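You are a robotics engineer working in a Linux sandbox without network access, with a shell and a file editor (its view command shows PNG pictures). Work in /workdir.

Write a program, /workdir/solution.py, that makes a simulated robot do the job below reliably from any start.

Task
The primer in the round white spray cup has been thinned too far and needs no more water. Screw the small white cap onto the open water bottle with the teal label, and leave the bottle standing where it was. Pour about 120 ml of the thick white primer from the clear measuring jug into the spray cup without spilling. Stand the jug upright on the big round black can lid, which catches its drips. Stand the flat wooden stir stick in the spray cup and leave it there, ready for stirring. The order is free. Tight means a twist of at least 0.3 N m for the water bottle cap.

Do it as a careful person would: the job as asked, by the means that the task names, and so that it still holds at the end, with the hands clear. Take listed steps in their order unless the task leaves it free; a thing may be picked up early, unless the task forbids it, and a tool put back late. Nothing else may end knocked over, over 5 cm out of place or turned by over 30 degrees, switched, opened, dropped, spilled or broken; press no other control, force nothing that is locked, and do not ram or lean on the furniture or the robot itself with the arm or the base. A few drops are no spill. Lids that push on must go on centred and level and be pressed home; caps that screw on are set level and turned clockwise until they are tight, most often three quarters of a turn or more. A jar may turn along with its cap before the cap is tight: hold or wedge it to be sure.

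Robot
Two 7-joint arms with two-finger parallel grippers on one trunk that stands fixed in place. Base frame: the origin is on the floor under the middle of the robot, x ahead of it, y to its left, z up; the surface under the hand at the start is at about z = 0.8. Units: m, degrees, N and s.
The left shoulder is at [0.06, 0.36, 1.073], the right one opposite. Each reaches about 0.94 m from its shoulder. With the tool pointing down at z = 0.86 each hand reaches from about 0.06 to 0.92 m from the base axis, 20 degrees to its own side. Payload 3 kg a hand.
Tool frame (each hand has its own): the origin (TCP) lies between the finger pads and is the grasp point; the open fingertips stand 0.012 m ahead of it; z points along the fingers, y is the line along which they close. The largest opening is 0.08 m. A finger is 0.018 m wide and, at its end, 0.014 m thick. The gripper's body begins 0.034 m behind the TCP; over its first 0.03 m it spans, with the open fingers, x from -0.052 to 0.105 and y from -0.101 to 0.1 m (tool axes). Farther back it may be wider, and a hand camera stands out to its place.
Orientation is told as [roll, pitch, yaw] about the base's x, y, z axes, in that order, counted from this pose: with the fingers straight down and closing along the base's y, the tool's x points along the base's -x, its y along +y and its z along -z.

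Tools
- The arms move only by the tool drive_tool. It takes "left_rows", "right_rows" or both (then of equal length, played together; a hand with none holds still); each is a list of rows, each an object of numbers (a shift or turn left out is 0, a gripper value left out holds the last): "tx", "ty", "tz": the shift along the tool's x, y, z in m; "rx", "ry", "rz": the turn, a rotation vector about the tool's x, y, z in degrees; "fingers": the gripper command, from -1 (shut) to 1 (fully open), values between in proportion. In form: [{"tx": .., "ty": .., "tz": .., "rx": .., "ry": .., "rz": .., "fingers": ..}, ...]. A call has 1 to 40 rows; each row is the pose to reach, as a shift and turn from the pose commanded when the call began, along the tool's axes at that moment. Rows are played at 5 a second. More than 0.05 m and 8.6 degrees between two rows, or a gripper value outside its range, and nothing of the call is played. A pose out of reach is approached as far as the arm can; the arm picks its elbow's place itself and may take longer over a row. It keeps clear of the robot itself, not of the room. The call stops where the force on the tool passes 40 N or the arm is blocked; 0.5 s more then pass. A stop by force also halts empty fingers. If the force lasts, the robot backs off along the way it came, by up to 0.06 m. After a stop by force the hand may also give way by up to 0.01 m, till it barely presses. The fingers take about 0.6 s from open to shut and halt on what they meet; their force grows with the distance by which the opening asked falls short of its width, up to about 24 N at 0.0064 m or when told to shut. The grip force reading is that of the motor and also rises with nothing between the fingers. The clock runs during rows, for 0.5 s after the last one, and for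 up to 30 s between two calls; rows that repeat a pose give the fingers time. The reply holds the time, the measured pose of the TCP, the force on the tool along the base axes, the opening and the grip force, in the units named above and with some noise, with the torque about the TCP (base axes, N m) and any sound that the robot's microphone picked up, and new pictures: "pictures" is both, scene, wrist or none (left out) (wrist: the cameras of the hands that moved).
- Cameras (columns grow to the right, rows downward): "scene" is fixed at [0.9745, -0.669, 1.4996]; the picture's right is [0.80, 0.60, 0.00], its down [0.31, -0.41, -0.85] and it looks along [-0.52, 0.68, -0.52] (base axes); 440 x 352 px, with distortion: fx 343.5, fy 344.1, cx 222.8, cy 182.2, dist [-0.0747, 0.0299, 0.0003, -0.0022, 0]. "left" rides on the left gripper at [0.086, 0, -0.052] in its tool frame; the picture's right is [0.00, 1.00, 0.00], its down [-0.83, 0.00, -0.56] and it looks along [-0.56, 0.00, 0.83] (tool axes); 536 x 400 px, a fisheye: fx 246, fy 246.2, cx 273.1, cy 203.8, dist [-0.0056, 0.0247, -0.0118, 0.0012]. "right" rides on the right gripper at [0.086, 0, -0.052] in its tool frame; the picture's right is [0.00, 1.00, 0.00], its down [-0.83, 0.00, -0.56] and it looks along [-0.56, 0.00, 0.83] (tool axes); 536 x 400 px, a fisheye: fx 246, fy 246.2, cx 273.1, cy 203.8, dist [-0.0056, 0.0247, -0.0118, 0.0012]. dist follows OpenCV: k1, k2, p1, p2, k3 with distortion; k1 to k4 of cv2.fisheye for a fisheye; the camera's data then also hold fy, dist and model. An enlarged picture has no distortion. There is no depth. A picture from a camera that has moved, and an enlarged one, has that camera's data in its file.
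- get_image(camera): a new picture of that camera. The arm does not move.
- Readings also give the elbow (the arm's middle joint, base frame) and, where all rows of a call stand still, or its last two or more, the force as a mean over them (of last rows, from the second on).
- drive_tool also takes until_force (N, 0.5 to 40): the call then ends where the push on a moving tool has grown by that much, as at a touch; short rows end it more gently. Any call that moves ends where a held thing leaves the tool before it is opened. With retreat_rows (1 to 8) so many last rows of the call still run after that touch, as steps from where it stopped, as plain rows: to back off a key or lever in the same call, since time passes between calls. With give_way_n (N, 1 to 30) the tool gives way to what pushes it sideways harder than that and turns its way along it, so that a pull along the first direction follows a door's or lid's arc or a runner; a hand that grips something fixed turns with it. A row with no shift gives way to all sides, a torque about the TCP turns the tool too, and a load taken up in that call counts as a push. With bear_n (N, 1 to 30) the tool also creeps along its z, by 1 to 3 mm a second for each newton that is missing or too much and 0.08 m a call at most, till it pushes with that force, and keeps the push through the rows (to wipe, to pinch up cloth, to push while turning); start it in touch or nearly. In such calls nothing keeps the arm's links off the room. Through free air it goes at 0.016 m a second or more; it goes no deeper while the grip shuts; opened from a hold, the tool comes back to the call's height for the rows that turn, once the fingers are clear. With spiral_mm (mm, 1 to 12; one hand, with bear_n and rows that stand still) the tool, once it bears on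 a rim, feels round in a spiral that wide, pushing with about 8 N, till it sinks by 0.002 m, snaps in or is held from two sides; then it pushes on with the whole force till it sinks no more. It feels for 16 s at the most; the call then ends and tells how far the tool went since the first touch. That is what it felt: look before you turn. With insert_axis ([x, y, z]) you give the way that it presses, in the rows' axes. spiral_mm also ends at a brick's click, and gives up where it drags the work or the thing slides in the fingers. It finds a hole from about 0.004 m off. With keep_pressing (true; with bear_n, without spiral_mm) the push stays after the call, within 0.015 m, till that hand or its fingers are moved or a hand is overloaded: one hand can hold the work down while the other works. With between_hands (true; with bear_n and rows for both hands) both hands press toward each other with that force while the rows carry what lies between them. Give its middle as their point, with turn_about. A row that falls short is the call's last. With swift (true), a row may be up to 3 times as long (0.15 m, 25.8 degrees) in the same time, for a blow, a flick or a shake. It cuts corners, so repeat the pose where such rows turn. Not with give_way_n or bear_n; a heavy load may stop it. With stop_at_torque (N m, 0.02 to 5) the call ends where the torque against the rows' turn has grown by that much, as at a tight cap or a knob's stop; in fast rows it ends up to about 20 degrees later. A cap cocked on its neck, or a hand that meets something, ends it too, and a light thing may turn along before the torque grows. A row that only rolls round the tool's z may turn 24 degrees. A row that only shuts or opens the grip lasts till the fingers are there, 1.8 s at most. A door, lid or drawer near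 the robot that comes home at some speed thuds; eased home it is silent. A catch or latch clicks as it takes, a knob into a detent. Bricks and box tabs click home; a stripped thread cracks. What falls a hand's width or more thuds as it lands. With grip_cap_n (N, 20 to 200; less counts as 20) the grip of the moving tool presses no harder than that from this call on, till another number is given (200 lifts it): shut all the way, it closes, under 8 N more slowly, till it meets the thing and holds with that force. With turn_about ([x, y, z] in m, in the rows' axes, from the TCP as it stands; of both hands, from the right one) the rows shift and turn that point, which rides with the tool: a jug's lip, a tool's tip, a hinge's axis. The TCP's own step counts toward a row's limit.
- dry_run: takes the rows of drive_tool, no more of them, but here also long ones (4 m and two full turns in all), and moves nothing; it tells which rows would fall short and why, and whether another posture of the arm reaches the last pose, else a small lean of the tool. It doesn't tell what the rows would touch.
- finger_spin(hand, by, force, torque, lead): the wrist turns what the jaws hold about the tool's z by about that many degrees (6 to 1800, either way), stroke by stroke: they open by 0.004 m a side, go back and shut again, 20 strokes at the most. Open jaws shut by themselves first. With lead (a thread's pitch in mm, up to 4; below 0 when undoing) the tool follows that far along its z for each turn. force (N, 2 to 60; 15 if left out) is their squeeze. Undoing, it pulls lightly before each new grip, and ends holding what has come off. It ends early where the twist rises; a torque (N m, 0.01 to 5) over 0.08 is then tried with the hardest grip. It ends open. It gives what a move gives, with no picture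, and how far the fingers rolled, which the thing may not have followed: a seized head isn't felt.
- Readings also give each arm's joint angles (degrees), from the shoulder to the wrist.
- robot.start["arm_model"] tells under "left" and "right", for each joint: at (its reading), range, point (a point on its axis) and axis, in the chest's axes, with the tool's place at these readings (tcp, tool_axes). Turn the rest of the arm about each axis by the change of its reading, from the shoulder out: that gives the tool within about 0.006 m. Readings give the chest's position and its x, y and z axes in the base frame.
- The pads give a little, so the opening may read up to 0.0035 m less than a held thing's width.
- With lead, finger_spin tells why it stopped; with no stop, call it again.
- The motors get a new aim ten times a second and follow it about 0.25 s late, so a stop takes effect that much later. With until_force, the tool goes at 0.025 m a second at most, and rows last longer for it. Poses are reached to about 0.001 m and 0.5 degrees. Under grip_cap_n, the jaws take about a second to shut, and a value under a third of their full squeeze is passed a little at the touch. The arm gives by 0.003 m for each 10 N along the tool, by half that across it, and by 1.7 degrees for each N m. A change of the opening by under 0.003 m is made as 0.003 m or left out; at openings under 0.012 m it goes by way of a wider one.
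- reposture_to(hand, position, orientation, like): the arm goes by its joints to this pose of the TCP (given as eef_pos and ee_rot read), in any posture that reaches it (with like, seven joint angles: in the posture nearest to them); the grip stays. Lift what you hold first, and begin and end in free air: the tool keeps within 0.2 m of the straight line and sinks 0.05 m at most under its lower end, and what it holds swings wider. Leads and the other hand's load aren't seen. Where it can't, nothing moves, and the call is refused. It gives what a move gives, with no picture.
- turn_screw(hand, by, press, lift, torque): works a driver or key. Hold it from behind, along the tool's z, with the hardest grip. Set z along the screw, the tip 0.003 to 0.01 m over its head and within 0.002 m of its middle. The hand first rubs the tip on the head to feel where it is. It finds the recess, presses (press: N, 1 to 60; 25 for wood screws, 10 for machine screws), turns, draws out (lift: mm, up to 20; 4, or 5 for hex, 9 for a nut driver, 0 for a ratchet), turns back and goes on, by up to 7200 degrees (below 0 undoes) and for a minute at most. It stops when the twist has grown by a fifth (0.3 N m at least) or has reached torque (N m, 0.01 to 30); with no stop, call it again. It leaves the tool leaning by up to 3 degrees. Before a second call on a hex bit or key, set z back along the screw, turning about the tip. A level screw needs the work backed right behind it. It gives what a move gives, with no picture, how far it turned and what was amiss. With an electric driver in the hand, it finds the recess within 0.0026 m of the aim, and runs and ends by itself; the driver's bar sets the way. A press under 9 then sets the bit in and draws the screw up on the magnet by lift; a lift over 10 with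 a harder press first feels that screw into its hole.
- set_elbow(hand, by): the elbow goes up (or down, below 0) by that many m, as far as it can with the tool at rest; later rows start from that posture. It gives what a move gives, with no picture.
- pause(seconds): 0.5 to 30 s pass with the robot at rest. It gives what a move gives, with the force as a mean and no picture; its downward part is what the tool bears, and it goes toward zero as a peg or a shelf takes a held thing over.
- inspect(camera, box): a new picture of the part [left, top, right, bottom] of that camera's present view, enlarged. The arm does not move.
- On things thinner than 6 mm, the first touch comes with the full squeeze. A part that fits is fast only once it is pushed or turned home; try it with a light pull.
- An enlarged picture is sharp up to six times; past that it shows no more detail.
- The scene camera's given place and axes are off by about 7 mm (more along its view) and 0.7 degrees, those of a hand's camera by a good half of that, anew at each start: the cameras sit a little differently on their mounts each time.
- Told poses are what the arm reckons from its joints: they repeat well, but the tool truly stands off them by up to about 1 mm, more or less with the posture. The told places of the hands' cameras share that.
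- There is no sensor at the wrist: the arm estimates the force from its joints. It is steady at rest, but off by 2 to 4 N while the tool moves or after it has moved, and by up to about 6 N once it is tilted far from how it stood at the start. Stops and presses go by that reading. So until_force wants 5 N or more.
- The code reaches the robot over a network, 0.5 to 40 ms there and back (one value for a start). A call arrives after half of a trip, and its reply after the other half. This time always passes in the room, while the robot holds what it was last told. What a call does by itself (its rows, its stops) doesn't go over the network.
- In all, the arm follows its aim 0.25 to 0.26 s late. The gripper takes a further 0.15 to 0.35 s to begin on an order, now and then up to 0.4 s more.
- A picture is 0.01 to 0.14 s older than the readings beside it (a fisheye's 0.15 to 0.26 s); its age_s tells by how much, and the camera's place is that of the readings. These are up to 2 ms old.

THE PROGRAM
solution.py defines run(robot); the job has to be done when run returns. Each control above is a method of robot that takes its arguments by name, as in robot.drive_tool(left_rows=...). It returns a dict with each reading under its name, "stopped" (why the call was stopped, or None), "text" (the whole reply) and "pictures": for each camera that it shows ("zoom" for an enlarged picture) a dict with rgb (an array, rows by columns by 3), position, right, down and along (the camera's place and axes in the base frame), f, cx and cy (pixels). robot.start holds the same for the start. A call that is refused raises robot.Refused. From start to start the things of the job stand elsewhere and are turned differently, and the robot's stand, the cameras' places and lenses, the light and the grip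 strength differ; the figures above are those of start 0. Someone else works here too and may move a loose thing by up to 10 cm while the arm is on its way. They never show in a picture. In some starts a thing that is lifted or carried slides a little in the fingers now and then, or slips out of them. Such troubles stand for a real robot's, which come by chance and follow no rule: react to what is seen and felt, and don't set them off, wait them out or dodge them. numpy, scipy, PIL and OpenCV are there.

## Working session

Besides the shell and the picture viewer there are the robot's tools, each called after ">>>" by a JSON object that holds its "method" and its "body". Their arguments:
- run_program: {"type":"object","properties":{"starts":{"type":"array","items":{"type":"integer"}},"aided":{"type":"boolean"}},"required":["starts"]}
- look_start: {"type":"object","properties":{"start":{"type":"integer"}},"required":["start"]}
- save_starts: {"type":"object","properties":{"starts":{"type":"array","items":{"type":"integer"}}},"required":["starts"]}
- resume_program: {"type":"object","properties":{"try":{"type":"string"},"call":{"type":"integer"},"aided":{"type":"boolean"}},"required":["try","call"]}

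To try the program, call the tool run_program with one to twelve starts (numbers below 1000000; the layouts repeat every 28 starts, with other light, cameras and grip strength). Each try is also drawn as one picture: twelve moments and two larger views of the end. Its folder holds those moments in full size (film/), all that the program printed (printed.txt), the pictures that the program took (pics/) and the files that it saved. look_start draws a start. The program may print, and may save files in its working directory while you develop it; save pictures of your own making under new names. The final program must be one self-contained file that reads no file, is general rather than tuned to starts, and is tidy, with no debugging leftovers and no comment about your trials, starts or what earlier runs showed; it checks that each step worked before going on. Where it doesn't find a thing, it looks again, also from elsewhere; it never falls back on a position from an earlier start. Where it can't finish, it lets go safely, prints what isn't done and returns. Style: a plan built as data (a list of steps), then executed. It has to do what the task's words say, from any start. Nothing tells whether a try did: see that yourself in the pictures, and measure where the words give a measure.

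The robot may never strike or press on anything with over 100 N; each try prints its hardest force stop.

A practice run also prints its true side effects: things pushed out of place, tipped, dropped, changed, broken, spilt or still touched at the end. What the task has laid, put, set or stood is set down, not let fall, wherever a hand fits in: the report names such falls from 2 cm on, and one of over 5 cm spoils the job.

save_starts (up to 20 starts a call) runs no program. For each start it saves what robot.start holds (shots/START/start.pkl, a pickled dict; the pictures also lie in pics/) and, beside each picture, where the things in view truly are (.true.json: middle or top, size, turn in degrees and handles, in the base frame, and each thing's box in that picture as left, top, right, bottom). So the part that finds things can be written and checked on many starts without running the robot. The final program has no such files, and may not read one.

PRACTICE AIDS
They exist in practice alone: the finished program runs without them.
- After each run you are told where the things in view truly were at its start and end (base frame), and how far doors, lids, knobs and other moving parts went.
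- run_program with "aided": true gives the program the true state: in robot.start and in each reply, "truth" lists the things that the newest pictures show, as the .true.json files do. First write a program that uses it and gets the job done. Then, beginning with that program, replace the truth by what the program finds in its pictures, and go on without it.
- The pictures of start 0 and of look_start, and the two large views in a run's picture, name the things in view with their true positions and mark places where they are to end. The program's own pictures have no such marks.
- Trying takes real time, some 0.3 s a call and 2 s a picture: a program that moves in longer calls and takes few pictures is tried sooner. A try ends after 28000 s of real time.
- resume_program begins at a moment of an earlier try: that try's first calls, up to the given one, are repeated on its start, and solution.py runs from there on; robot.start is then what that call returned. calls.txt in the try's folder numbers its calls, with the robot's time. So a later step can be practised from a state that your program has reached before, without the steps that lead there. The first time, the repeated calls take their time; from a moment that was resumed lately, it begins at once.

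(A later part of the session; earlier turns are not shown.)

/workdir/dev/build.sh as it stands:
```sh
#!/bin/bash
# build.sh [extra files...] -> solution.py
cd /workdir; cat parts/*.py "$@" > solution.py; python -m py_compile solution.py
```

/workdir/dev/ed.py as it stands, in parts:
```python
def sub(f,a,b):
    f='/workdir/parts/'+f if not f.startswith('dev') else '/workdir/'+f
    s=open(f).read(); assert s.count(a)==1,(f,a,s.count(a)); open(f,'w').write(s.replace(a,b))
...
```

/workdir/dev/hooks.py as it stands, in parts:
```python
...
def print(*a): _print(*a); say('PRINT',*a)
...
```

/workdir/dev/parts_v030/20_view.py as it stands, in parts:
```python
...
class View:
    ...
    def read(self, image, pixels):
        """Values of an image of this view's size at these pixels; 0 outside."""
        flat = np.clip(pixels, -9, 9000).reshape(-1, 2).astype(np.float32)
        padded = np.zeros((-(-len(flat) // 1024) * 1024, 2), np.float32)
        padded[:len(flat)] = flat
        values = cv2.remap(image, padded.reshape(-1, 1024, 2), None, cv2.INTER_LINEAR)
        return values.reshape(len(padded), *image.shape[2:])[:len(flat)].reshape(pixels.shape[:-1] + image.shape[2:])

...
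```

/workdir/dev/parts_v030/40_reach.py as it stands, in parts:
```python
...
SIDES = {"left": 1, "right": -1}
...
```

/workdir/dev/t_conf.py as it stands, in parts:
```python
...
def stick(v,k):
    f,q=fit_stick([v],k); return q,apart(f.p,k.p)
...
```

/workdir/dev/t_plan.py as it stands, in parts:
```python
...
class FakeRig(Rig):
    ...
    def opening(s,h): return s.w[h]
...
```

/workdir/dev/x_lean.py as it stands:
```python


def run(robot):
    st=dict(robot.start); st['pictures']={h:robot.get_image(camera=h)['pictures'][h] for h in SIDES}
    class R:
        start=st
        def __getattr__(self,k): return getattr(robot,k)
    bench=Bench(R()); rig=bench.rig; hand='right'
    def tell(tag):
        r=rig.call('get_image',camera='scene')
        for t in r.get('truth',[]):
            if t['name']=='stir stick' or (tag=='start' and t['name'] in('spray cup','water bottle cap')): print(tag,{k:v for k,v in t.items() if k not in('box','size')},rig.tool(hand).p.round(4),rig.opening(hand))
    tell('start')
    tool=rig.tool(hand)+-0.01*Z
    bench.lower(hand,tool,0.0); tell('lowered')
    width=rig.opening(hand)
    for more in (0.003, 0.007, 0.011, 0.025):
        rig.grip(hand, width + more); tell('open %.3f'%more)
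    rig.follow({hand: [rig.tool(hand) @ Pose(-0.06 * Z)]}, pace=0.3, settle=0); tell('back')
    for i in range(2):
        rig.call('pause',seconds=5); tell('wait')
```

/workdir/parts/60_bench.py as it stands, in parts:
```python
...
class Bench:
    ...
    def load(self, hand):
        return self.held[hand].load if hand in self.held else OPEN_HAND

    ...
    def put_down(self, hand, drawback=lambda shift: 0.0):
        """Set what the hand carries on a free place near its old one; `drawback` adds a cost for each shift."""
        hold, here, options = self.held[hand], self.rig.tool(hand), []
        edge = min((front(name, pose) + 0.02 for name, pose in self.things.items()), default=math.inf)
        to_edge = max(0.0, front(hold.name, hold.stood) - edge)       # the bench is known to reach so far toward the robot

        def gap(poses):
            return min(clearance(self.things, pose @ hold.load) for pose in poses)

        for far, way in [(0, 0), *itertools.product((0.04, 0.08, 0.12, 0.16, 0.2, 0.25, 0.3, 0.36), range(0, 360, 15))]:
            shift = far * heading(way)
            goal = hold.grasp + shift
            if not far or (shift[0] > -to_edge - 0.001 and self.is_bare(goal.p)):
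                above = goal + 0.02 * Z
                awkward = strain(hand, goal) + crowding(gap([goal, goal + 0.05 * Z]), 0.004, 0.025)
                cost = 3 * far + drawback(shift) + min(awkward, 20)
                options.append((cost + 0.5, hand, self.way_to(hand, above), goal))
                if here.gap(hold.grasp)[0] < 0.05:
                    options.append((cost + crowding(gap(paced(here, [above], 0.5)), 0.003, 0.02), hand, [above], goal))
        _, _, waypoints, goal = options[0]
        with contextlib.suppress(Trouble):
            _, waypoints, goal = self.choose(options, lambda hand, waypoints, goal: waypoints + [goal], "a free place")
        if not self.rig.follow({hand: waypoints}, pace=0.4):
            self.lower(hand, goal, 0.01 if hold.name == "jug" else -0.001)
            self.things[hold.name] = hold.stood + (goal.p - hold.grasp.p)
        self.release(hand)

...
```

```bash
cd /workdir && python - <<'E'
exec(open('dev/ed.py').read())
sub('60_bench.py','''        for far, way in [(0, 0), *itertools.product((0.04, 0.08, 0.12, 0.16, 0.2, 0.25, 0.3, 0.36), range(0, 360, 15))]:''','''        reaches = (0.04, 0.08, 0.12, 0.16, 0.2, 0.25, 0.3, 0.36, 0.44, 0.54)
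        for far, way in [(0, 0), *itertools.product(reaches, range(0, 360, 15))]:''')
E
for a in 0.35,0.5 0.65,0.3; do echo $a; AT=$a CAP=1 timeout 200 python -W ignore dev/t_plan.py 0 2 5 2>&1 | cut -c1-200; done; cat parts/10_geometry.py parts/20_view.py; python -m pyflakes solution.py 2>&1 | head -3
```

```text
0.35,0.5
0 the cap[l] 3.3+0.2 l-8 | e place[l] 2.1+0.2 [ 0.49 -0.02] | the cap[r] 0.0+0.0 l0 |  bottle[l] 1.1+0.1 2s
2 the cap[l] 3.5+0.0 l-15 | e place[l] 2.1+0.0 [0.35 0.06] | the cap[r] 0.0+0.0 l0 |  bottle[l] 0.1+0.6 2s
5 the cap[l] 3.3+0.2 l-8 | e place[l] 2.4+0.2 [ 0.35 -0.04] | the cap[r] 0.2+0.0 l0 | repo |  bottle[l] 1.4+0.0 2s
0.65,0.3
0 the cap[l] 3.6+0.0 l-15 | e place[l] 1.4+0.0 [0.5  0.04] | the cap[r] 0.0+0.0 l0 |  bottle[l] 1.1+0.1 2s
2 the cap[l] 3.0+0.0 l0 | e place[l] 1.1+0.0 [0.4  0.05] | the cap[r] 0.0+0.0 l0 |  bottle[l] 1.0+0.0 | repo 2s
5 the cap[l] 3.0+0.0 l0 | e place[l] 2.9+0.0 [ 0.34 -0.01] | the cap[r] 0.0+0.0 l0 |  bottle[l] 1.4+0.0 2s
import contextlib
import heapq
import itertools
import math
from collections import namedtuple

import cv2
import numpy as np
from scipy import ndimage, optimize
from scipy.spatial.transform import Rotation

# ----------------------------------------------------------------------------- geometry

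X, Y, Z = np.eye(3)
DOWN = np.diag([-1.0, 1.0, -1.0])       # the tool's axes with the fingers straight down
BENCH = 0.80


class Trouble(Exception):
    """A step did not work out; the message says what was seen or felt."""


def expect(condition, otherwise):
    if not condition:
        raise Trouble(otherwise)


def unit(v):
    v = np.asarray(v, float)
    return v / np.linalg.norm(v, axis=-1, keepdims=True)


def turn(axis, degrees):
    return Rotation.from_rotvec(unit(axis) * math.radians(degrees)).as_matrix()


def heading(degrees):
    """Level unit vectors for one or many azimuths."""
    a = np.radians(degrees)
    return np.stack([np.cos(a), np.sin(a), np.zeros_like(a)], -1)


def azimuth(v):
    return math.degrees(math.atan2(v[1], v[0]))


def wrap(degrees):
    return (degrees + 180.0) % 360.0 - 180.0


def at(place, z):
    return np.array([place[0], place[1], z], float)


def apart(a, b):
    """The level distance between two places."""
    return math.hypot(a[0] - b[0], a[1] - b[1])


class Pose:
    """A rigid frame: its origin p and its axes as the columns of R."""

    def __init__(self, p=(0, 0, 0), R=np.eye(3)):
        self.p, self.R = np.asarray(p, float), np.asarray(R, float)

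    def __matmul__(self, other):
        if isinstance(other, Pose):
            return Pose(self.p + self.R @ other.p, self.R @ other.R)
        return np.asarray(other, float) @ self.R.T + self.p

    def __add__(self, shift):
        return Pose(self.p + shift, self.R)

    def inverse(self):
        return Pose(-self.R.T @ self.p, self.R.T)

    def nudged(self, step):
        """This frame after a shift (m) and a turn (rad) along its own axes."""
        return self @ Pose(step[:3], Rotation.from_rotvec(step[3:]).as_matrix())

    def turn_to(self, other):
        """The rotation vector (degrees, own axes) that leads to the other frame."""
        return Rotation.from_matrix(self.R.T @ other.R).as_rotvec(degrees=True)

    def gap(self, other):
        """Distance (m) and angle (degrees) to the other frame."""
        return np.linalg.norm(other.p - self.p), np.linalg.norm(self.turn_to(other))

    def toward(self, other, share):
        part = Rotation.from_rotvec(self.turn_to(other) * share, degrees=True).as_matrix()
        return Pose(self.p + (other.p - self.p) * share, self.R @ part)


def tool_axes(yaw, lean=0.0):
    """Fingers down, leaning `lean` degrees toward the azimuth `yaw`, with the camera behind them."""
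    return turn(Z, yaw) @ turn(Y, -lean) @ DOWN


# ----------------------------------------------------------------------------- pictures

class View:
    """A picture with its camera; `mount` corrects the told place of a hand's camera."""

    def __init__(self, picture, tool, opening=0.08, mount=np.zeros(6)):
        self.rgb = np.asarray(picture["rgb"], np.float32)
        axes = np.column_stack([picture[k] for k in ("right", "down", "along")])
        self.told = Pose(picture["position"], Rotation.from_matrix(axes).as_matrix())
        self.pose = self.told.nudged(mount)
        self.focal = np.array([picture["f"], picture.get("fy", picture["f"])])
        self.centre = np.array([picture["cx"], picture["cy"]]) - 0.5      # counted from the first pixel's middle
        self.model, self.dist = picture.get("model"), picture.get("dist")
        self.tool, self.opening = tool, opening
        self.clear = self._within_lens()                       # 1 where nothing is in the way
        self._hide_hand()
        self.pale = blur(self.rgb[..., 1:].mean(-1), 0.8)      # green and blue set white off from wood best
        self._tones = {}

    def project(self, points):
        x, y, z = np.moveaxis((np.asarray(points, float) - self.pose.p) @ self.pose.R, -1, 0)
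        if self.model == "fisheye":
            r = np.hypot(x, y) + 1e-12
            t = np.minimum(np.arctan2(r, z), 1.5)
            gain = t * np.polyval([*self.dist[3::-1], 1], t * t) / r
        else:
            gain = 1 / np.maximum(z, 1e-4)
        return np.stack([x * gain, y * gain], -1) * self.focal + self.centre

    def _within_lens(self):
        height, width = self.rgb.shape[:2]
        clear = np.zeros((height, width), np.uint8)
        clear[2:-2, 2:-2] = 1
        if self.model == "fisheye":
            v, u = np.mgrid[:height, :width]
            clear[np.hypot(u - self.centre[0], v - self.centre[1]) > 0.485 * width] = 0
        return clear

    def _hide_hand(self):
        half = self.opening / 2
        boxes = [((-0.03, 0.022), (y, y + 0.02), (-0.06, -0.033)) for y in np.arange(-0.1, 0.09, 0.02)]
        for side in (-1, 1):
            boxes.append(((-0.011, 0.011), (side * (half - 0.002), side * (half + 0.016)), (-0.014, 0.014)))
            boxes.append(((-0.013, 0.013), (side * (half + 0.002), side * (half + 0.028)), (-0.034, -0.008)))
        for box in boxes:
            self.hide(self.tool @ np.array(list(itertools.product(*box))))

    def hide(self, points):
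        """Leave out the part of the picture that a body with these points covers."""
        corners = np.clip(self.project(points), -9000, 9000).astype(np.int32)
        cv2.fillConvexPoly(self.clear, cv2.convexHull(corners), 0)

    def read(self, image, pixels):
        """Values of an image of this view's size at these pixels; 0 outside."""
        flat = np.clip(pixels, -9, 9000).reshape(-1, 2).astype(np.float32)
        padded = np.zeros((-(-len(flat) // 1024) * 1024, 2), np.float32)
        padded[:len(flat)] = flat
        values = cv2.remap(image, padded.reshape(-1, 1024, 2), None, cv2.INTER_LINEAR)
        return values.reshape(len(padded), *image.shape[2:])[:len(flat)].reshape(pixels.shape[:-1] + image.shape[2:])

    def tones(self, reach):
        """Log colours, smoothed for comparing pixels that lie `reach` to each side of an edge."""
        if reach not in self._tones:
            self._tones[reach] = np.log(blur(self.rgb, 0.4 * reach) + 15)
        return self._tones[reach]

    def sample(self, points):
        """The colours at these points of the room, and whether the view shows them."""
        pixels = self.project(points)
        return self.read(self.rgb, pixels), self.read(self.clear, pixels) > 0


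def grid(x_range, y_range, step, z=BENCH):
    x, y = np.meshgrid(np.arange(*x_range, step), np.arange(*y_range, step), indexing="ij")
    return np.stack([x, y, np.full_like(x, z)], -1)


def around(place, reach):
    """The ranges of x and y within this reach of a place."""
    return [(middle - reach, middle + reach) for middle in place[:2]]


def blur(image, sigma):
    return cv2.GaussianBlur(np.asarray(image, np.float32), (0, 0), sigma)


def woodiness(rgb):
    return (rgb[..., 0] - rgb[..., 2]) / (rgb[..., 0] + 10)


def calibrate(views):
    """The correction of one camera's mount that makes the bench's grain agree in all its views."""
    step = 0.002
    points = grid((0.2, 0.9), (-0.75, 0.75), step)
    mount = np.zeros(6)
    prior = np.diag(1 / np.array([0.005] * 3 + [0.01] * 3) ** 2)
    for sigma in (3.0, 3.0, 2.0, 2.0, 1.2, 1.2, 1.0, 1.0):
        layers = []
        for view in views:
            view.pose = view.told.nudged(mount)
            rgb, seen = view.sample(points)
            ray = points - view.pose.p
            wood = seen & (woodiness(cv2.blur(rgb, (3, 3))) > 0.15) & (unit(ray)[..., 2] < -0.55)
            grey = np.log(rgb[..., 1] + rgb[..., 2] + 20)
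            fine, broad = (blur(grey * wood, s) / (blur(wood, s) + 1e-6) for s in (sigma, 3 * sigma + 1))
            grain = fine - broad
            grain /= np.sqrt(blur(grain * grain * wood, 10) / (blur(wood, 10) + 1e-6)) + 0.005
            gx, gy = np.gradient(grain, step)
            pull = np.stack([gx, gy, -(gx * ray[..., 0] + gy * ray[..., 1]) / ray[..., 2]], -1)
            slope = -np.concatenate([pull @ view.pose.R, np.cross(ray, pull) @ view.pose.R], -1)
            layers.append((grain, slope, blur(wood, 2 + sigma) > 0.97))
        normal, push, agreement = prior.copy(), -prior @ mount, []
        for (grain_a, slope_a, ok_a), (grain_b, slope_b, ok_b) in itertools.combinations(layers, 2):
            both = ok_a & ok_b
            error, slope = (grain_a - grain_b)[both], (slope_a - slope_b)[both]
            local = blur((grain_a - grain_b) ** 2 * both, 6)[both]
            weight = 0.05 / (0.1 + local + error ** 2)
            normal += (slope.T * weight) @ slope
            push -= slope.T @ (weight * error)
            agreement.append(error)
        mount = mount + np.linalg.solve(normal, push)
    for view in views:
        view.pose = view.told.nudged(mount)
    errors = np.abs(np.concatenate(agreement))
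    return mount, len(errors) > 3000 and np.median(errors) < 0.5
python3.13: No module named pyflakes
```

```bash
cd /workdir && python - <<'E'
s=open('parts/10_geometry.py').read()
doc='''"""Pours primer into the spray cup, stands the jug on the can lid, caps the water bottle and stands the stir stick.

The hands' cameras find everything on the bench. `make_plan` lists the steps, and `carry_out` looks and acts in
turn until each of them is seen to be done.
"""
'''
if not s.startswith('"""'): open('parts/10_geometry.py','w').write(doc+s)
E
dev/build.sh; python - <<'E'
import ast,re,collections
src=open('/workdir/solution.py').read(); t=ast.parse(src)
names=set()
for n in ast.walk(t):
    if isinstance(n,(ast.FunctionDef,ast.ClassDef)): names.add(n.name)
for n in t.body:
    if isinstance(n,ast.Assign):
        for x in ast.walk(n):
            if isinstance(x,ast.Name) and isinstance(x.ctx,ast.Store) and x.id.isupper(): names.add(x.id)
c=collections.Counter(re.findall(r'\w+',src))
print('unused',[n for n in names if c[n]<2 and not n.startswith('__')]); print('longest',max(map(len,src.splitlines())),len(src.splitlines()))
E
dev/build.sh dev/hooks.py
```

```text
unused []
longest 130 1842
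```

>>> {"method": "run_program", "body": {"starts": [183,184,185,186,187,188,189,190,191,192,193,194]}}

```text
start 183: the program ran to its end; ended at 391 s after 166 calls; force stops 0; side effects: none; picture: runs/034_start183/film.png
truly, at the start (base frame, m): water bottle middle [0.367, -0.234, 0.899], turned 145.0 degrees; measuring jug middle [0.47, -0.003, 0.872], turned -106.0 degrees; spray cup middle [0.752, -0.111, 0.86], turned 142.0 degrees; primer can lid middle [0.48, 0.33, 0.804], turned -90.0 degrees; stir stick middle [0.37, 0.0, 0.802], turned -90.0 degrees; water bottle cap middle [0.47, -0.2, 0.805], turned -90.0 degrees
truly, at the end (base frame, m): water bottle middle [0.367, -0.235, 0.899], turned 143.0 degrees; measuring jug middle [0.485, 0.346, 0.881], turned 59.0 degrees; spray cup middle [0.755, -0.118, 0.86], turned 140.0 degrees; primer can lid middle [0.48, 0.33, 0.804], turned -90.0 degrees; stir stick middle [0.785, -0.12, 0.957], turned 176.0 degrees; water bottle cap middle [0.367, -0.235, 0.997], turned 56.0 degrees
truly, parts that move: primer can bail turns from 127 (shut) to 0 (open) degrees: 127 at the start, 127 to 127 on the way, 127 at the end
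the jug holds 388 ml, so 0 ml have been poured
the jug holds 258 ml, so 130 ml have been poured
the jug holds 258 ml, so 130 ml have been poured
done: pour about 120 ml of primer into the spray cup
done: stand the jug on the can lid
done: screw the cap onto the water bottle
done: stand the stir stick in the spray cup
calls 166 clock 390.6 real 2356

start 184: the program ran to its end; ended at 354 s after 146 calls; force stops 0; side effects: none; picture: runs/034_start184/film.png
truly, at the start (base frame, m): water bottle middle [0.397, -0.43, 0.899], turned 91.0 degrees; measuring jug middle [0.51, -0.035, 0.872], turned -90.0 degrees; spray cup middle [0.875, -0.22, 0.86], turned -2.0 degrees; primer can lid middle [0.48, 0.18, 0.804], turned -90.0 degrees; stir stick middle [0.353, -0.01, 0.802], turned -89.0 degrees; water bottle cap middle [0.47, -0.35, 0.805], turned -90.0 degrees
truly, at the end (base frame, m): water bottle middle [0.398, -0.43, 0.899], turned 88.0 degrees; measuring jug middle [0.489, 0.17, 0.881], turned -44.0 degrees; spray cup middle [0.873, -0.216, 0.86], turned -2.0 degrees; primer can lid middle [0.48, 0.18, 0.804], turned -90.0 degrees; stir stick middle [0.85, -0.236, 0.957], turned 39.0 degrees; water bottle cap middle [0.398, -0.43, 0.997], turned -53.0 degrees; gun battery middle [0.706, 0.664, 1.031], turned -6.0 degrees
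truly, parts that move: primer can bail turns from 127 (shut) to 0 (open) degrees: 127 at the start, 127 to 127 on the way, 127 at the end
the jug holds 326 ml, so 0 ml have been poured
the jug holds 210 ml, so 116 ml have been poured
the jug holds 209 ml, so 116 ml have been poured
done: pour about 120 ml of primer into the spray cup
done: stand the jug on the can lid
done: screw the cap onto the water bottle
done: stand the stir stick in the spray cup
calls 146 clock 353.5 real 2207

start 185: the program ran to its end; ended at 383 s after 168 calls; force stops 0; side effects: none; picture: runs/034_start185/film.png
truly, at the start (base frame, m): water bottle middle [0.338, -0.131, 0.899], turned -163.0 degrees; measuring jug middle [0.41, 0.115, 0.872], turned -90.0 degrees; spray cup middle [0.64, 0.207, 0.86], turned -167.0 degrees; primer can lid middle [0.38, 0.33, 0.804], turned -90.0 degrees; stir stick middle [0.245, 0.035, 0.802], turned 87.0 degrees; water bottle cap middle [0.37, -0.2, 0.805], turned -90.0 degrees; paint can key middle [0.784, 0.271, 0.803], turned -51.0 degrees
truly, at the end (base frame, m): water bottle middle [0.337, -0.129, 0.899], turned -161.0 degrees; measuring jug middle [0.389, 0.321, 0.881], turned -94.0 degrees; spray cup middle [0.635, 0.212, 0.86], turned -168.0 degrees; primer can lid middle [0.383, 0.331, 0.804], turned -90.0 degrees; stir stick middle [0.665, 0.221, 0.957], turned -163.0 degrees
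truly, parts that move: primer can bail turns from 127 (shut) to 0 (open) degrees: 127 at the start, 127 to 127 on the way, 127 at the end
the jug holds 374 ml, so 0 ml have been poured
the jug holds 253 ml, so 121 ml have been poured
the jug holds 254 ml, so 120 ml have been poured
done: pour about 120 ml of primer into the spray cup
done: stand the jug on the can lid
done: screw the cap onto the water bottle
done: stand the stir stick in the spray cup
calls 168 clock 383.0 real 2694

start 186: the program ran to its end; ended at 412 s after 177 calls; force stops 0; side effects: none; picture: runs/034_start186/film.png
truly, at the start (base frame, m): water bottle middle [0.397, -0.136, 0.899], turned 12.0 degrees; measuring jug middle [0.41, 0.015, 0.872], turned -90.0 degrees; spray cup middle [0.634, -0.271, 0.86], turned 139.0 degrees; primer can lid middle [0.38, 0.23, 0.804], turned -90.0 degrees; stir stick middle [0.232, -0.102, 0.802], turned 88.0 degrees; water bottle cap middle [0.37, -0.3, 0.805], turned -90.0 degrees
truly, at the end (base frame, m): water bottle middle [0.398, -0.136, 0.899], turned 14.0 degrees; measuring jug middle [0.365, 0.231, 0.881], turned 157.0 degrees; spray cup middle [0.634, -0.275, 0.86], turned 136.0 degrees; primer can lid middle [0.38, 0.23, 0.804], turned -90.0 degrees; stir stick middle [0.649, -0.24, 0.931], turned -114.0 degrees; gun battery middle [0.606, 0.714, 1.031], turned -6.0 degrees
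truly, parts that move: primer can bail turns from 127 (shut) to 0 (open) degrees: 127 at the start, 127 to 127 on the way, 127 at the end; gun battery latch turns from 0 (shut) to 45 (open) degrees: -0 at the start, -0 to -0 on the way, -0 at the end
the jug holds 333 ml, so 0 ml have been poured
the jug holds 204 ml, so 129 ml have been poured
the jug holds 206 ml, so 128 ml have been poured
stand the stir stick in the spray cup: the right hand ended 0.467 m and 173 degrees off its goal: stopped in row 4 (right hand): the held thing left the tool; the commanded pose is now the measured one
done: pour about 120 ml of primer into the spray cup
done: stand the jug on the can lid
done: screw the cap onto the water bottle
done: stand the stir stick in the spray cup
calls 177 clock 411.9 real 2475

start 187: the program ran to its end; ended at 247 s after 121 calls; force stops 0; side effects: water bottle/cap tipped; picture: runs/034_start187/film.png
truly, at the start (base frame, m): water bottle middle [0.477, -0.379, 0.899], turned -157.0 degrees; measuring jug middle [0.474, -0.024, 0.872], turned -99.0 degrees; spray cup middle [0.677, 0.136, 0.86], turned 170.0 degrees; primer can lid middle [0.48, 0.23, 0.804], turned -90.0 degrees; stir stick middle [0.37, -0.1, 0.802], turned -90.0 degrees; water bottle cap middle [0.47, -0.3, 0.805], turned -90.0 degrees
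truly, at the end (base frame, m): 
the jug holds 341 ml, so 0 ml have been poured
the jug holds 215 ml, so 126 ml have been poured
the jug holds 216 ml, so 125 ml have been poured
screw the cap onto the water bottle: the right hand ended 0.140 m and 9 degrees off its goal: stopped in row 4 (right hand): the held thing left the tool; the commanded pose is now the measured one
giving up: drive_tool was refused: row 1 steps farther than a row can; nothing moved
done: pour about 120 ml of primer into the spray cup
done: stand the jug on the can lid
NOT DONE: screw the cap onto the water bottle
NOT DONE: stand the stir stick in the spray cup
calls 120 clock 246.6 real 1856

start 188: the program ran to its end; ended at 385 s after 165 calls; force stops 0; side effects: none; picture: runs/034_start188/film.png
truly, at the start (base frame, m): water bottle middle [0.408, -0.128, 0.899], turned 128.0 degrees; measuring jug middle [0.395, 0.057, 0.872], turned -82.0 degrees; spray cup middle [0.64, 0.093, 0.86], turned -10.0 degrees; primer can lid middle [0.38, 0.33, 0.804], turned -90.0 degrees; stir stick middle [0.261, 0.049, 0.802], turned 76.0 degrees; water bottle cap middle [0.37, -0.2, 0.805], turned -90.0 degrees; paint can key middle [0.784, 0.271, 0.803], turned -51.0 degrees
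truly, at the end (base frame, m): water bottle middle [0.408, -0.126, 0.899], turned 121.0 degrees; measuring jug middle [0.387, 0.318, 0.881], turned -98.0 degrees; spray cup middle [0.633, 0.105, 0.86], turned -13.0 degrees; primer can lid middle [0.382, 0.33, 0.804], turned -89.0 degrees; stir stick middle [0.663, 0.09, 0.957], turned 154.0 degrees
truly, parts that move: primer can bail turns from 127 (shut) to 0 (open) degrees: 127 at the start, 127 to 127 on the way, 127 at the end
the jug holds 379 ml, so 0 ml have been poured
the jug holds 255 ml, so 124 ml have been poured
the jug holds 257 ml, so 121 ml have been poured
done: pour about 120 ml of primer into the spray cup
done: stand the jug on the can lid
done: screw the cap onto the water bottle
done: stand the stir stick in the spray cup
calls 165 clock 384.8 real 2713

start 189: the program ran to its end; ended at 353 s after 145 calls; force stops 0; side effects: none; picture: runs/034_start189/film.png
truly, at the start (base frame, m): water bottle middle [0.619, -0.373, 0.899], turned 57.0 degrees; measuring jug middle [0.574, 0.032, 0.872], turned -92.0 degrees; spray cup middle [0.859, 0.008, 0.86], turned -149.0 degrees; primer can lid middle [0.58, 0.28, 0.804], turned -90.0 degrees; stir stick middle [0.447, -0.19, 0.802], turned 86.0 degrees; water bottle cap middle [0.57, -0.25, 0.805], turned -90.0 degrees
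truly, at the end (base frame, m): water bottle middle [0.619, -0.371, 0.899], turned 52.0 degrees; measuring jug middle [0.578, 0.265, 0.881], turned -90.0 degrees; spray cup middle [0.861, 0.008, 0.86], turned -149.0 degrees; primer can lid middle [0.58, 0.28, 0.804], turned -90.0 degrees; stir stick middle [0.892, 0.008, 0.957], turned 179.0 degrees; water bottle cap middle [0.619, -0.371, 0.997], turned 77.0 degrees
the jug holds 286 ml, so 0 ml have been poured
the jug holds 163 ml, so 123 ml have been poured
the jug holds 166 ml, so 119 ml have been poured
done: pour about 120 ml of primer into the spray cup
done: stand the jug on the can lid
done: screw the cap onto the water bottle
done: stand the stir stick in the spray cup
calls 145 clock 353.1 real 2442

start 190: the program ran to its end; ended at 417 s after 169 calls; force stops 0; side effects: none; picture: runs/034_start190/film.png
truly, at the start (base frame, m): water bottle middle [0.517, -0.073, 0.899], turned 46.0 degrees; measuring jug middle [0.526, 0.109, 0.872], turned 109.0 degrees; spray cup middle [0.729, 0.075, 0.86], turned 151.0 degrees; primer can lid middle [0.53, 0.33, 0.804], turned -90.0 degrees; stir stick middle [0.385, -0.221, 0.802], turned -77.0 degrees; water bottle cap middle [0.52, -0.2, 0.805], turned -90.0 degrees
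truly, at the end (base frame, m): water bottle middle [0.517, -0.071, 0.899], turned 57.0 degrees; measuring jug middle [0.543, 0.325, 0.881], turned -29.0 degrees; spray cup middle [0.729, 0.075, 0.86], turned 151.0 degrees; primer can lid middle [0.53, 0.33, 0.804], turned -90.0 degrees; stir stick middle [0.72, 0.111, 0.93], turned -77.0 degrees
the jug holds 287 ml, so 0 ml have been poured
the jug holds 163 ml, so 124 ml have been poured
the jug holds 160 ml, so 127 ml have been poured
stand the stir stick in the spray cup: the stick no longer shows where it was
done: pour about 120 ml of primer into the spray cup
done: stand the jug on the can lid
done: screw the cap onto the water bottle
done: stand the stir stick in the spray cup
calls 169 clock 416.6 real 2458

start 191: the program ran to its end; ended at 343 s after 143 calls; force stops 0; side effects: none; picture: runs/034_start191/film.png
truly, at the start (base frame, m): water bottle middle [0.49, -0.032, 0.899], turned 132.0 degrees; measuring jug middle [0.46, 0.149, 0.872], turned -87.0 degrees; spray cup middle [0.797, 0.135, 0.86], turned -150.0 degrees; primer can lid middle [0.48, 0.38, 0.804], turned -90.0 degrees; stir stick middle [0.37, 0.05, 0.802], turned -90.0 degrees; water bottle cap middle [0.47, -0.15, 0.805], turned -90.0 degrees
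truly, at the end (base frame, m): water bottle middle [0.49, -0.031, 0.899], turned 143.0 degrees; measuring jug middle [0.487, 0.369, 0.881], turned -59.0 degrees; spray cup middle [0.8, 0.137, 0.86], turned -147.0 degrees; primer can lid middle [0.48, 0.38, 0.804], turned -90.0 degrees; stir stick middle [0.829, 0.142, 0.957], turned -169.0 degrees
truly, parts that move: primer can bail turns from 127 (shut) to 0 (open) degrees: 127 at the start, 127 to 127 on the way, 127 at the end
the jug holds 316 ml, so 0 ml have been poured
the jug holds 190 ml, so 127 ml have been poured
the jug holds 190 ml, so 126 ml have been poured
done: pour about 120 ml of primer into the spray cup
done: stand the jug on the can lid
done: screw the cap onto the water bottle
done: stand the stir stick in the spray cup
calls 143 clock 343.5 real 2457

start 192: the program ran to its end; ended at 411 s after 184 calls; force stops 0; side effects: none; picture: runs/034_start192/film.png
truly, at the start (base frame, m): water bottle middle [0.338, -0.202, 0.899], turned 15.0 degrees; measuring jug middle [0.425, 0.104, 0.872], turned -66.0 degrees; spray cup middle [0.82, 0.089, 0.86], turned -149.0 degrees; primer can lid middle [0.43, 0.33, 0.804], turned -90.0 degrees; stir stick middle [0.264, -0.05, 0.802], turned -90.0 degrees
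truly, at the end (base frame, m): water bottle middle [0.337, -0.201, 0.899], turned 21.0 degrees; measuring jug middle [0.444, 0.326, 0.881], turned -54.0 degrees; spray cup middle [0.818, 0.085, 0.86], turned -148.0 degrees; primer can lid middle [0.43, 0.33, 0.804], turned -90.0 degrees; stir stick middle [0.849, 0.09, 0.957], turned -170.0 degrees; water bottle cap middle [0.337, -0.201, 0.997], turned 143.0 degrees
truly, parts that move: primer can bail turns from 127 (shut) to 0 (open) degrees: 127 at the start, 127 to 127 on the way, 127 at the end
the jug holds 341 ml, so 0 ml have been poured
the jug holds 216 ml, so 125 ml have been poured
the jug holds 219 ml, so 122 ml have been poured
screw the cap onto the water bottle: the cap no longer shows where it was
done: pour about 120 ml of primer into the spray cup
done: stand the jug on the can lid
done: screw the cap onto the water bottle
done: stand the stir stick in the spray cup
calls 184 clock 411.2 real 2636

start 193: the program ran to its end; ended at 385 s after 163 calls; force stops 0; side effects: none; picture: runs/034_start193/film.png
truly, at the start (base frame, m): water bottle middle [0.53, -0.219, 0.899], turned 71.0 degrees; measuring jug middle [0.56, 0.015, 0.872], turned -90.0 degrees; spray cup middle [0.832, -0.184, 0.86], turned 169.0 degrees; primer can lid middle [0.53, 0.23, 0.804], turned -90.0 degrees; stir stick middle [0.376, -0.014, 0.802], turned 93.0 degrees; water bottle cap middle [0.52, -0.3, 0.805], turned -90.0 degrees
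truly, at the end (base frame, m): water bottle middle [0.53, -0.219, 0.899], turned 74.0 degrees; measuring jug middle [0.541, 0.221, 0.881], turned -29.0 degrees; spray cup middle [0.833, -0.183, 0.86], turned 169.0 degrees; primer can lid middle [0.53, 0.23, 0.804], turned -90.0 degrees; stir stick middle [0.844, -0.148, 0.93], turned -109.0 degrees; water bottle cap middle [0.53, -0.219, 0.997], turned 70.0 degrees
the jug holds 331 ml, so 0 ml have been poured
the jug holds 220 ml, so 110 ml have been poured
the jug holds 215 ml, so 116 ml have been poured
done: pour about 120 ml of primer into the spray cup
done: stand the jug on the can lid
done: screw the cap onto the water bottle
done: stand the stir stick in the spray cup
calls 163 clock 385.3 real 2260

start 194: the program ran to its end; ended at 367 s after 147 calls; force stops 0; side effects: none; picture: runs/034_start194/film.png
truly, at the start (base frame, m): water bottle middle [0.426, -0.043, 0.899], turned 24.0 degrees; measuring jug middle [0.46, 0.115, 0.872], turned -90.0 degrees; spray cup middle [0.84, -0.143, 0.86], turned 94.0 degrees; primer can lid middle [0.43, 0.33, 0.804], turned -90.0 degrees; stir stick middle [0.31, -0.184, 0.802], turned -67.0 degrees; water bottle cap middle [0.42, -0.2, 0.805], turned -90.0 degrees
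truly, at the end (base frame, m): water bottle middle [0.425, -0.043, 0.899], turned 27.0 degrees; measuring jug middle [0.417, 0.337, 0.881], turned 143.0 degrees; spray cup middle [0.839, -0.157, 0.86], turned 89.0 degrees; primer can lid middle [0.429, 0.33, 0.804], turned -90.0 degrees; stir stick middle [0.867, -0.14, 0.957], turned -150.0 degrees
truly, parts that move: primer can bail turns from 127 (shut) to 0 (open) degrees: 127 at the start, 127 to 127 on the way, 127 at the end
the jug holds 364 ml, so 0 ml have been poured
the jug holds 235 ml, so 129 ml have been poured
the jug holds 235 ml, so 128 ml have been poured
done: pour about 120 ml of primer into the spray cup
done: stand the jug on the can lid
done: screw the cap onto the water bottle
done: stand the stir stick in the spray cup
calls 147 clock 367.2 real 2287
```

```bash
cd /workdir && grep -v "survey [lr] " runs/034_start187/log.txt | sed 's/ F \[[^]]*\]//' | tail -42 | cut -c1-250; tail -4 runs/034_start187/calls.txt; for s in 186 190 193; do echo == $s; grep -A14 "~ plan .* along" runs/034_start$s/log.txt | grep "plan\|fit_held\|lower\|confirm cup\|stand_stick [lr]" | sed 's/ q \[[^]]*\]//' | cut -c1-150; done
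```

```text
83 178s take_cap/shift_cap/put_down/lower r [ 0.4704 -0.1795  0.8166] w 0.029 q [-102  -22  133  147    3   19   91]  
84 179s take_cap/shift_cap/put_down/release r [ 0.4704 -0.1795  0.8166] w 0.0322 q [-102  -22  133  147    3   19   91]  
85 180s take_cap/shift_cap/put_down/release r [ 0.4704 -0.1795  0.8166] w 0.036 q [-102  -22  133  147    3   19   91]  
86 181s take_cap/shift_cap/put_down/release r [ 0.4704 -0.1795  0.8166] w 0.0403 q [-102  -22  133  147    3   19   91]  
87 183s take_cap/shift_cap/put_down/release r [ 0.4704 -0.1795  0.8166] w 0.0542 q [-102  -22  133  147    3   19   91]  
88 184s take_cap/shift_cap/put_down/release r [ 0.4628 -0.1655  0.8747] w 0.0542 q [-87 -11 117 147 -12  29 101]  
89 188s take_cap/shift_cap/park r [ 0.3403 -0.5414  1.238 ] w 0.0542 q [-116   81  142  124  -47  123   26]  
90 194s take_cap/shift_cap/park r [ 0.3401 -0.54    1.2401] w 0.0542 q [-23 -40  -6 130  -4  90 -28]  
92 197s take_cap/grasp_cap/examine_cap/hover r [ 0.5365 -0.1807  1.0412] w 0.0542 q [ -7   6  26 114   3  78  19]  
  ~ fit_round examine_cap cap 0.92
  = examine_cap cap [ 0.47  -0.178] 
94 201s take_cap/grasp_cap/park r [ 0.3424 -0.5399  1.2419] w 0.0542 q [-23 -40  -6 130  -4  90 -28]  
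  ~ plan cap right lean 0
96 206s take_cap/grasp_cap r [ 0.4699 -0.179   0.8427] w 0.0462 q [-11  12  32 147 -15  24  35]  
  ~ refit confirm cap 0.84 1.7
98 208s take_cap/grasp_cap/take r [ 0.4703 -0.1775  0.8182] w 0.0462 q [ -8  16  28 146 -22  21  39]  
99 210s take_cap/grasp_cap/take r [ 0.4701 -0.1777  0.8134] w 0.0462 q [ -7  17  27 146 -23  20  41]  
100 211s take_cap/grasp_cap/take r [ 0.4701 -0.1776  0.8134] w 0.0294 q [ -7  17  27 146 -23  20  41]  
101 213s take_cap/grasp_cap/take r [ 0.4695 -0.178   0.8437] w 0.0294 q [-10  11  32 147 -15  24  35]  
102 217s hold_bottle/park r [ 0.4418 -0.5423  1.2384] w 0.0294 q [-26 -24   1 119   0  86 -26]  
104 226s hold_bottle l [ 0.4176 -0.347   0.9317] w 0.0801 q [  40   50   36   96 -145   68  -44]  
105 227s hold_bottle l [ 0.4217 -0.3447  0.8897] w 0.0801 q [  42   55   34   94 -147   69  -42]  
107 228s hold_bottle/examine_neck/hover r [ 0.4911 -0.4632  1.1467] w 0.0164 q [-22 -16   8 123   0  81 -14] STOP stopped in row 4 (right hand): the held thing left the tool; the commanded pose is now the measured one HEARD thud
PRINT screw the cap onto the water bottle: the right hand ended 0.140 m and 9 degrees off its goal: stopped in row 4 (right hand): the held thing left the tool; the commanded pose is now the measured one
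108 230s clear_hands r [ 0.4403 -0.5398  1.24  ] w 0.0 q [-22 -25  -2 119  -1  85 -44]  
109 232s clear_hands/release r [ 0.4404 -0.5398  1.2401] w 0.0021 q [-22 -25  -2 119  -1  85 -44]  
110 233s clear_hands/release r [ 0.4404 -0.5398  1.2401] w 0.008 q [-22 -25  -2 119  -1  85 -44]  
111 234s clear_hands/release r [ 0.4404 -0.5398  1.2401] w 0.0109 q [-22 -25  -2 119  -1  85 -44]  
112 236s clear_hands/release r [ 0.4404 -0.5398  1.2401] w 0.0248 q [-22 -25  -2 119  -1  85 -44]  
113 237s clear_hands/release r [ 0.4397 -0.5395  1.2999] w 0.0248 q [-22 -23  -3 108  -1  94 -44]  
114 238s clear_hands/park r [ 0.3397 -0.5404  1.2398] w 0.0248 q [-29 -40  -3 131  -1  89 -31]  
115 240s clear_hands/release l [ 0.4218 -0.3447  0.8898] w 0.0801 q [  42   55   34   94 -147   69  -42]  
116 241s clear_hands/release l [ 0.4218 -0.3447  0.8897] w 0.0801 q [  42   55   34   94 -147   69  -42]  
117 242s clear_hands/release l [ 0.4218 -0.3447  0.8897] w 0.0801 q [  42   55   34   94 -147   69  -42]  
118 243s clear_hands/release l [ 0.4218 -0.3447  0.8897] w 0.0801 q [  42   55   34   94 -147   69  -42]  
119 244s clear_hands/release l [ 0.37   -0.3138  0.8942] w 0.0801 q [  43   48   35  106 -144   75  -39]  
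120 247s clear_hands/park l [ 0.3689 -0.2785  1.0814] w 0.0801 q [  25   29   56  113 -123   72  -54]  
PRINT giving up: drive_tool was refused: row 1 steps farther than a row can; nothing moved
PRINT done: pour about 120 ml of primer into the spray cup
PRINT done: stand the jug on the can lid
PRINT NOT DONE: screw the cap onto the water bottle
PRINT NOT DONE: stand the stir stick in the spray cup
117 241.7 s drive_tool
118 242.8 s drive_tool
119 244.3 s drive_tool
120 246.6 s drive_tool
== 186
  ~ plan right along 0.205 yaw 180 way 98 side 1
132 309s stand_stick r [ 0.2293 -0.1538  0.9599] w 0.0 F [-0.6, 0.4, -0.4] STOP stopped in row 4 (right hand): the held thing left the tool; the comma
  ~ plan right along 0.205 yaw 180 way 98 side 1
160 375s stand_stick r [ 0.6339 -0.2845  1.2049] w 0.0269 F [0.6, -0.1, 0.4]  
161 376s stand_stick r [ 0.635  -0.2848  1.1522] w 0.0269 F [0.8, -0.3, 0.1]  
  ~ refit confirm cup 0.59 16.8
  ~ fit_held_stick stand_stick [ 2.8  1.5 -1.1] [-0.   1.3 -0.4] 0.86
165 386s stand_stick r [ 0.6349 -0.2855  1.0284] w 0.0269 F [-0.8, -0.4, 0.7]  
166 389s stand_stick r [ 0.6301 -0.252   1.0242] w 0.0269 F [-0.9, -2.0, -0.3]  
167 391s stand_stick/lower r [ 0.6301 -0.2515  1.015 ] w 0.0269 F [-0.1, -0.3, 2.6]  
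== 190
  ~ plan left along 0.242 yaw 180 way 7 side 1
  ~ plan left along 0.242 yaw 180 way 7 side 1
154 381s stand_stick l [0.7191 0.0723 1.1881] w 0.0269 F [6.0, 1.2, 0.4]  
  ~ refit confirm cup 0.88 8.4
  ~ fit_held_stick stand_stick [ 0.9  1.7 -0.6] [ 0.  -0.5 -0.3] 0.88
158 391s stand_stick l [0.7178 0.0736 1.0643] w 0.0269 F [7.0, -1.2, -0.2]  
159 394s stand_stick l [0.7538 0.0774 1.0602] w 0.0269 F [5.3, 0.4, -0.7]  
160 397s stand_stick/lower l [0.7532 0.0776 1.0495] w 0.0269 F [6.2, 0.4, -0.2]  
== 193
  ~ plan right along 0.242 yaw 180 way -47 side -1
148 353s stand_stick r [ 0.8277 -0.1743  1.1871] w 0.027 F [1.1, -1.1, -0.3]  
  ~ refit confirm cup 0.77 11.8
  ~ fit_held_stick stand_stick [-0.1  0.6  0.7] [-0.  -0.5  0.3] 0.91
152 362s stand_stick r [ 0.8251 -0.1764  1.063 ] w 0.027 F [2.3, -2.3, -1.2]  
153 364s stand_stick r [ 0.8008 -0.1494  1.0597] w 0.027 F [1.9, -0.8, -0.3]  
154 367s stand_stick/lower r [ 0.8005 -0.1499  1.0491] w 0.027 F [1.0, -2.8, 1.7]  
```

```bash
cd /workdir && python - <<'E'
import pickle,glob
import numpy as np
D=pickle.load(open('runs/034_start187/log.pkl','rb'))['log']; print(D[119]['args'],D[119]['read']['text'][:420])
for run in sorted(glob.glob('runs/034*')+glob.glob('runs/029*')+glob.glob('runs/027*')):
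    L=pickle.load(open(run+'/log.pkl','rb'))['log']
    for i,c in enumerate(L):
        if 'spiral_mm' in c['args']:
            a=L[i-1]['read']; b=c['read']
            print(run[5:],'lowered z %.4f'%a['right_eef_pos'][2],'stop' if a['stopped'] else '    ','spiral d',np.round(1000*(np.subtract(b['right_eef_pos'],a['right_eef_pos'])),1),'%.1fs'%(b['clock']-a['clock']),(b['stopped'] or '')[-60:])
E
```

```text
{'left_rows': 40} clock: 246.6
left_eef_pos: [0.3689, -0.2785, 1.0814]
left_ee_rot: [2.1, 82.4, 160.2]
left_ft_force: [-0.7, -0.7, 0.7]
left_ft_torque: [-0.37, 0.14, 0.05]
left_width: 0.0801
left_grasp_force: 0.1
left_joint angles: [24.8, 28.9, 56.0, 112.9, -123.1, 72.5, -54.2]
left_elbow: [0.2059, 0.217, 1.327]
left hand out of reach, approached as far as the arm can: row 7 (row 7: the arm would meet the other arm; short by 0.012 m a
027_start138 lowered z 1.0130 stop spiral d [ 3.   2.7 -4.5] 17.1s 
027_start139 lowered z 1.0127 stop spiral d [-1.3  4.2 -4.7] 17.2s 
027_start140 lowered z 1.0127 stop spiral d [-2.3 -1.3 -5.1] 8.5s d from two sides; the commanded pose is now the measured one
027_start141 lowered z 1.0074 stop spiral d [-0.6  0.3  0. ] 17.1s 
027_start142 lowered z 1.0120 stop spiral d [-4.7  1.1 -5. ] 17.2s 
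027_start144 lowered z 1.0126 stop spiral d [ 0.8 -0.4 -5.2] 17.1s 
027_start153 lowered z 1.0154 stop spiral d [-0.3  2.3 -4.9] 17.2s 
027_start154 lowered z 1.0073 stop spiral d [ 0.3 -0.8  0.4] 17.1s 
027_start155 lowered z 1.0132 stop spiral d [-1.6 -1.3 -5.5] 4.8s d from two sides; the commanded pose is now the measured one
027_start156 lowered z 1.0067 stop spiral d [ 2.9 -1.5  0.2] 17.6s 
027_start161 lowered z 1.0122 stop spiral d [-2.6  2.1 -4.8] 5.6s d from two sides; the commanded pose is now the measured one
027_start164 lowered z 1.0123 stop spiral d [-2.4  4.  -4.6] 16.9s 
029_start165 lowered z 1.0126 stop spiral d [-2.4 -0.2 -5.2] 5.3s d from two sides; the commanded pose is now the measured one
029_start166 lowered z 1.0123 stop spiral d [ 0.   0.5 -4.7] 17.3s 
029_start167 lowered z 1.0121 stop spiral d [-2.8  0.3 -5.2] 6.2s d from two sides; the commanded pose is now the measured one
029_start168 lowered z 1.0128 stop spiral d [-2.8 -4.7 -4.8] 17.1s 
029_start169 lowered z 1.0079 stop spiral d [ 0.   0.  -0.3] 16.9s 
029_start171 lowered z 1.0127 stop spiral d [-0.2 -0.5 -5.1] 17.1s 
029_start172 lowered z 1.0080 stop spiral d [-0.4  0.1 -0.1] 16.9s 
029_start173 lowered z 1.0128 stop spiral d [ 0.1 -2.1 -5.1] 5.8s d from two sides; the commanded pose is now the measured one
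029_start174 lowered z 1.0075 stop spiral d [ 1.2 -0.2 -0.2] 17.1s 
029_start175 lowered z 1.0119 stop spiral d [ 1.  -0.5 -5.7] 2.6s d from two sides; the commanded pose is now the measured one
029_start182 lowered z 1.0129 stop spiral d [-1.2  0.2 -5. ] 3.6s d from two sides; the commanded pose is now the measured one
034_start183 lowered z 1.0137 stop spiral d [-1.6  1.8 -0.5] 17.1s 
034_start184 lowered z 1.0073 stop spiral d [-0.5  0.3  0. ] 17.2s 
034_start185 lowered z 1.0129 stop spiral d [ 1.7 -1.1 -5.4] 5.1s d from two sides; the commanded pose is now the measured one
034_start186 lowered z 1.0126 stop spiral d [-2.6 -1.1 -4.8] 5.3s d from two sides; the commanded pose is now the measured one
034_start188 lowered z 1.0127 stop spiral d [-0.5 -0.1 -5.2] 5.5s d from two sides; the commanded pose is now the measured one
034_start189 lowered z 1.0127 stop spiral d [ 1.4  0.3 -4.7] 17.2s 
034_start190 lowered z 1.0077 stop spiral d [ 0.6 -0.1 -0.2] 17.0s 
034_start191 lowered z 1.0069 stop spiral d [-0.2  0.  -0.5] 16.9s 
034_start192 lowered z 1.0147 stop spiral d [-0.1 -1.2 -5.3] 5.2s d from two sides; the commanded pose is now the measured one
034_start193 lowered z 1.0080 stop spiral d [-0.1 -0.2 -0.1] 16.9s 
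034_start194 lowered z 1.0076 stop spiral d [-0.5 -0.4  0.1] 17.1s 
```

View /workdir/runs/034_start187/film/11_247s.png

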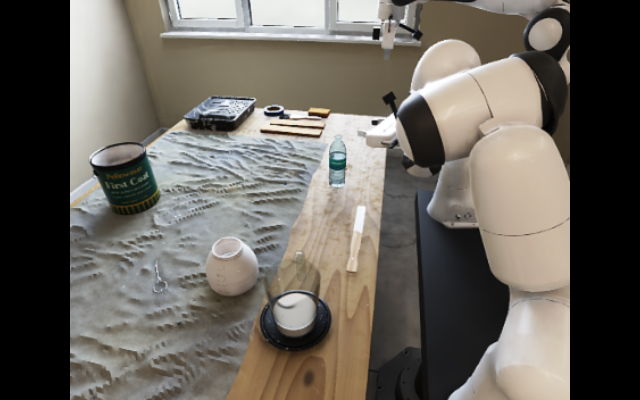

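```bash
cd /workdir && python - <<'E'
import pickle
D=pickle.load(open('runs/034_start187/log.pkl','rb'))['log']; r=D[119]['read']; print(r['text'][300:900]); print([k for k in r if not k.startswith(('left_','right_'))], r['stopped'])
s=open('dev/x_lean.py').read()
s=s.replace("hand='right'","hand=min(SIDES,key=lambda h:rig.opening(h))")
open('dev/x_lean.py','w').write(s)
E
dev/build.sh dev/x_lean.py; sed -n '157,161p' runs/034_start190/calls.txt
```

```text
 hand out of reach, approached as far as the arm can: row 7 (row 7: the arm would meet the other arm; short by 0.012 m and 3.0 degrees)
right_eef_pos: [0.34, -0.5401, 1.24]
right_ee_rot: [0.1, -0.2, 0.0]
right_ft_force: [0.6, 1.7, -1.6]
right_ft_torque: [-0.17, 0.08, 0.16]
right_width: 0.0248
right_grasp_force: 0.0
right_joint angles: [-29.0, -40.1, -2.6, 130.6, -1.5, 89.4, -31.0]
right_elbow: [-0.0649, -0.295, 1.368]
left joints allow a turn about the tool's z of: [40.0, -90.0]
chest position: [0.0001, -0.0, 1.0732]
chest axes: [[1.0, 0.0001, -0.0001], [-0.0001, 1.0, -0.0001], [0.0001, 0.0001
['stopped', 'text', 'clock', 'left hand out of reach, approached as far as the arm can', "left joints allow a turn about the tool's z of", 'chest position', 'chest axes'] None
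157 385.4 s get_image
158 391.4 s drive_tool
159 394.1 s drive_tool
160 396.6 s drive_tool
161 397.7 s drive_tool
```

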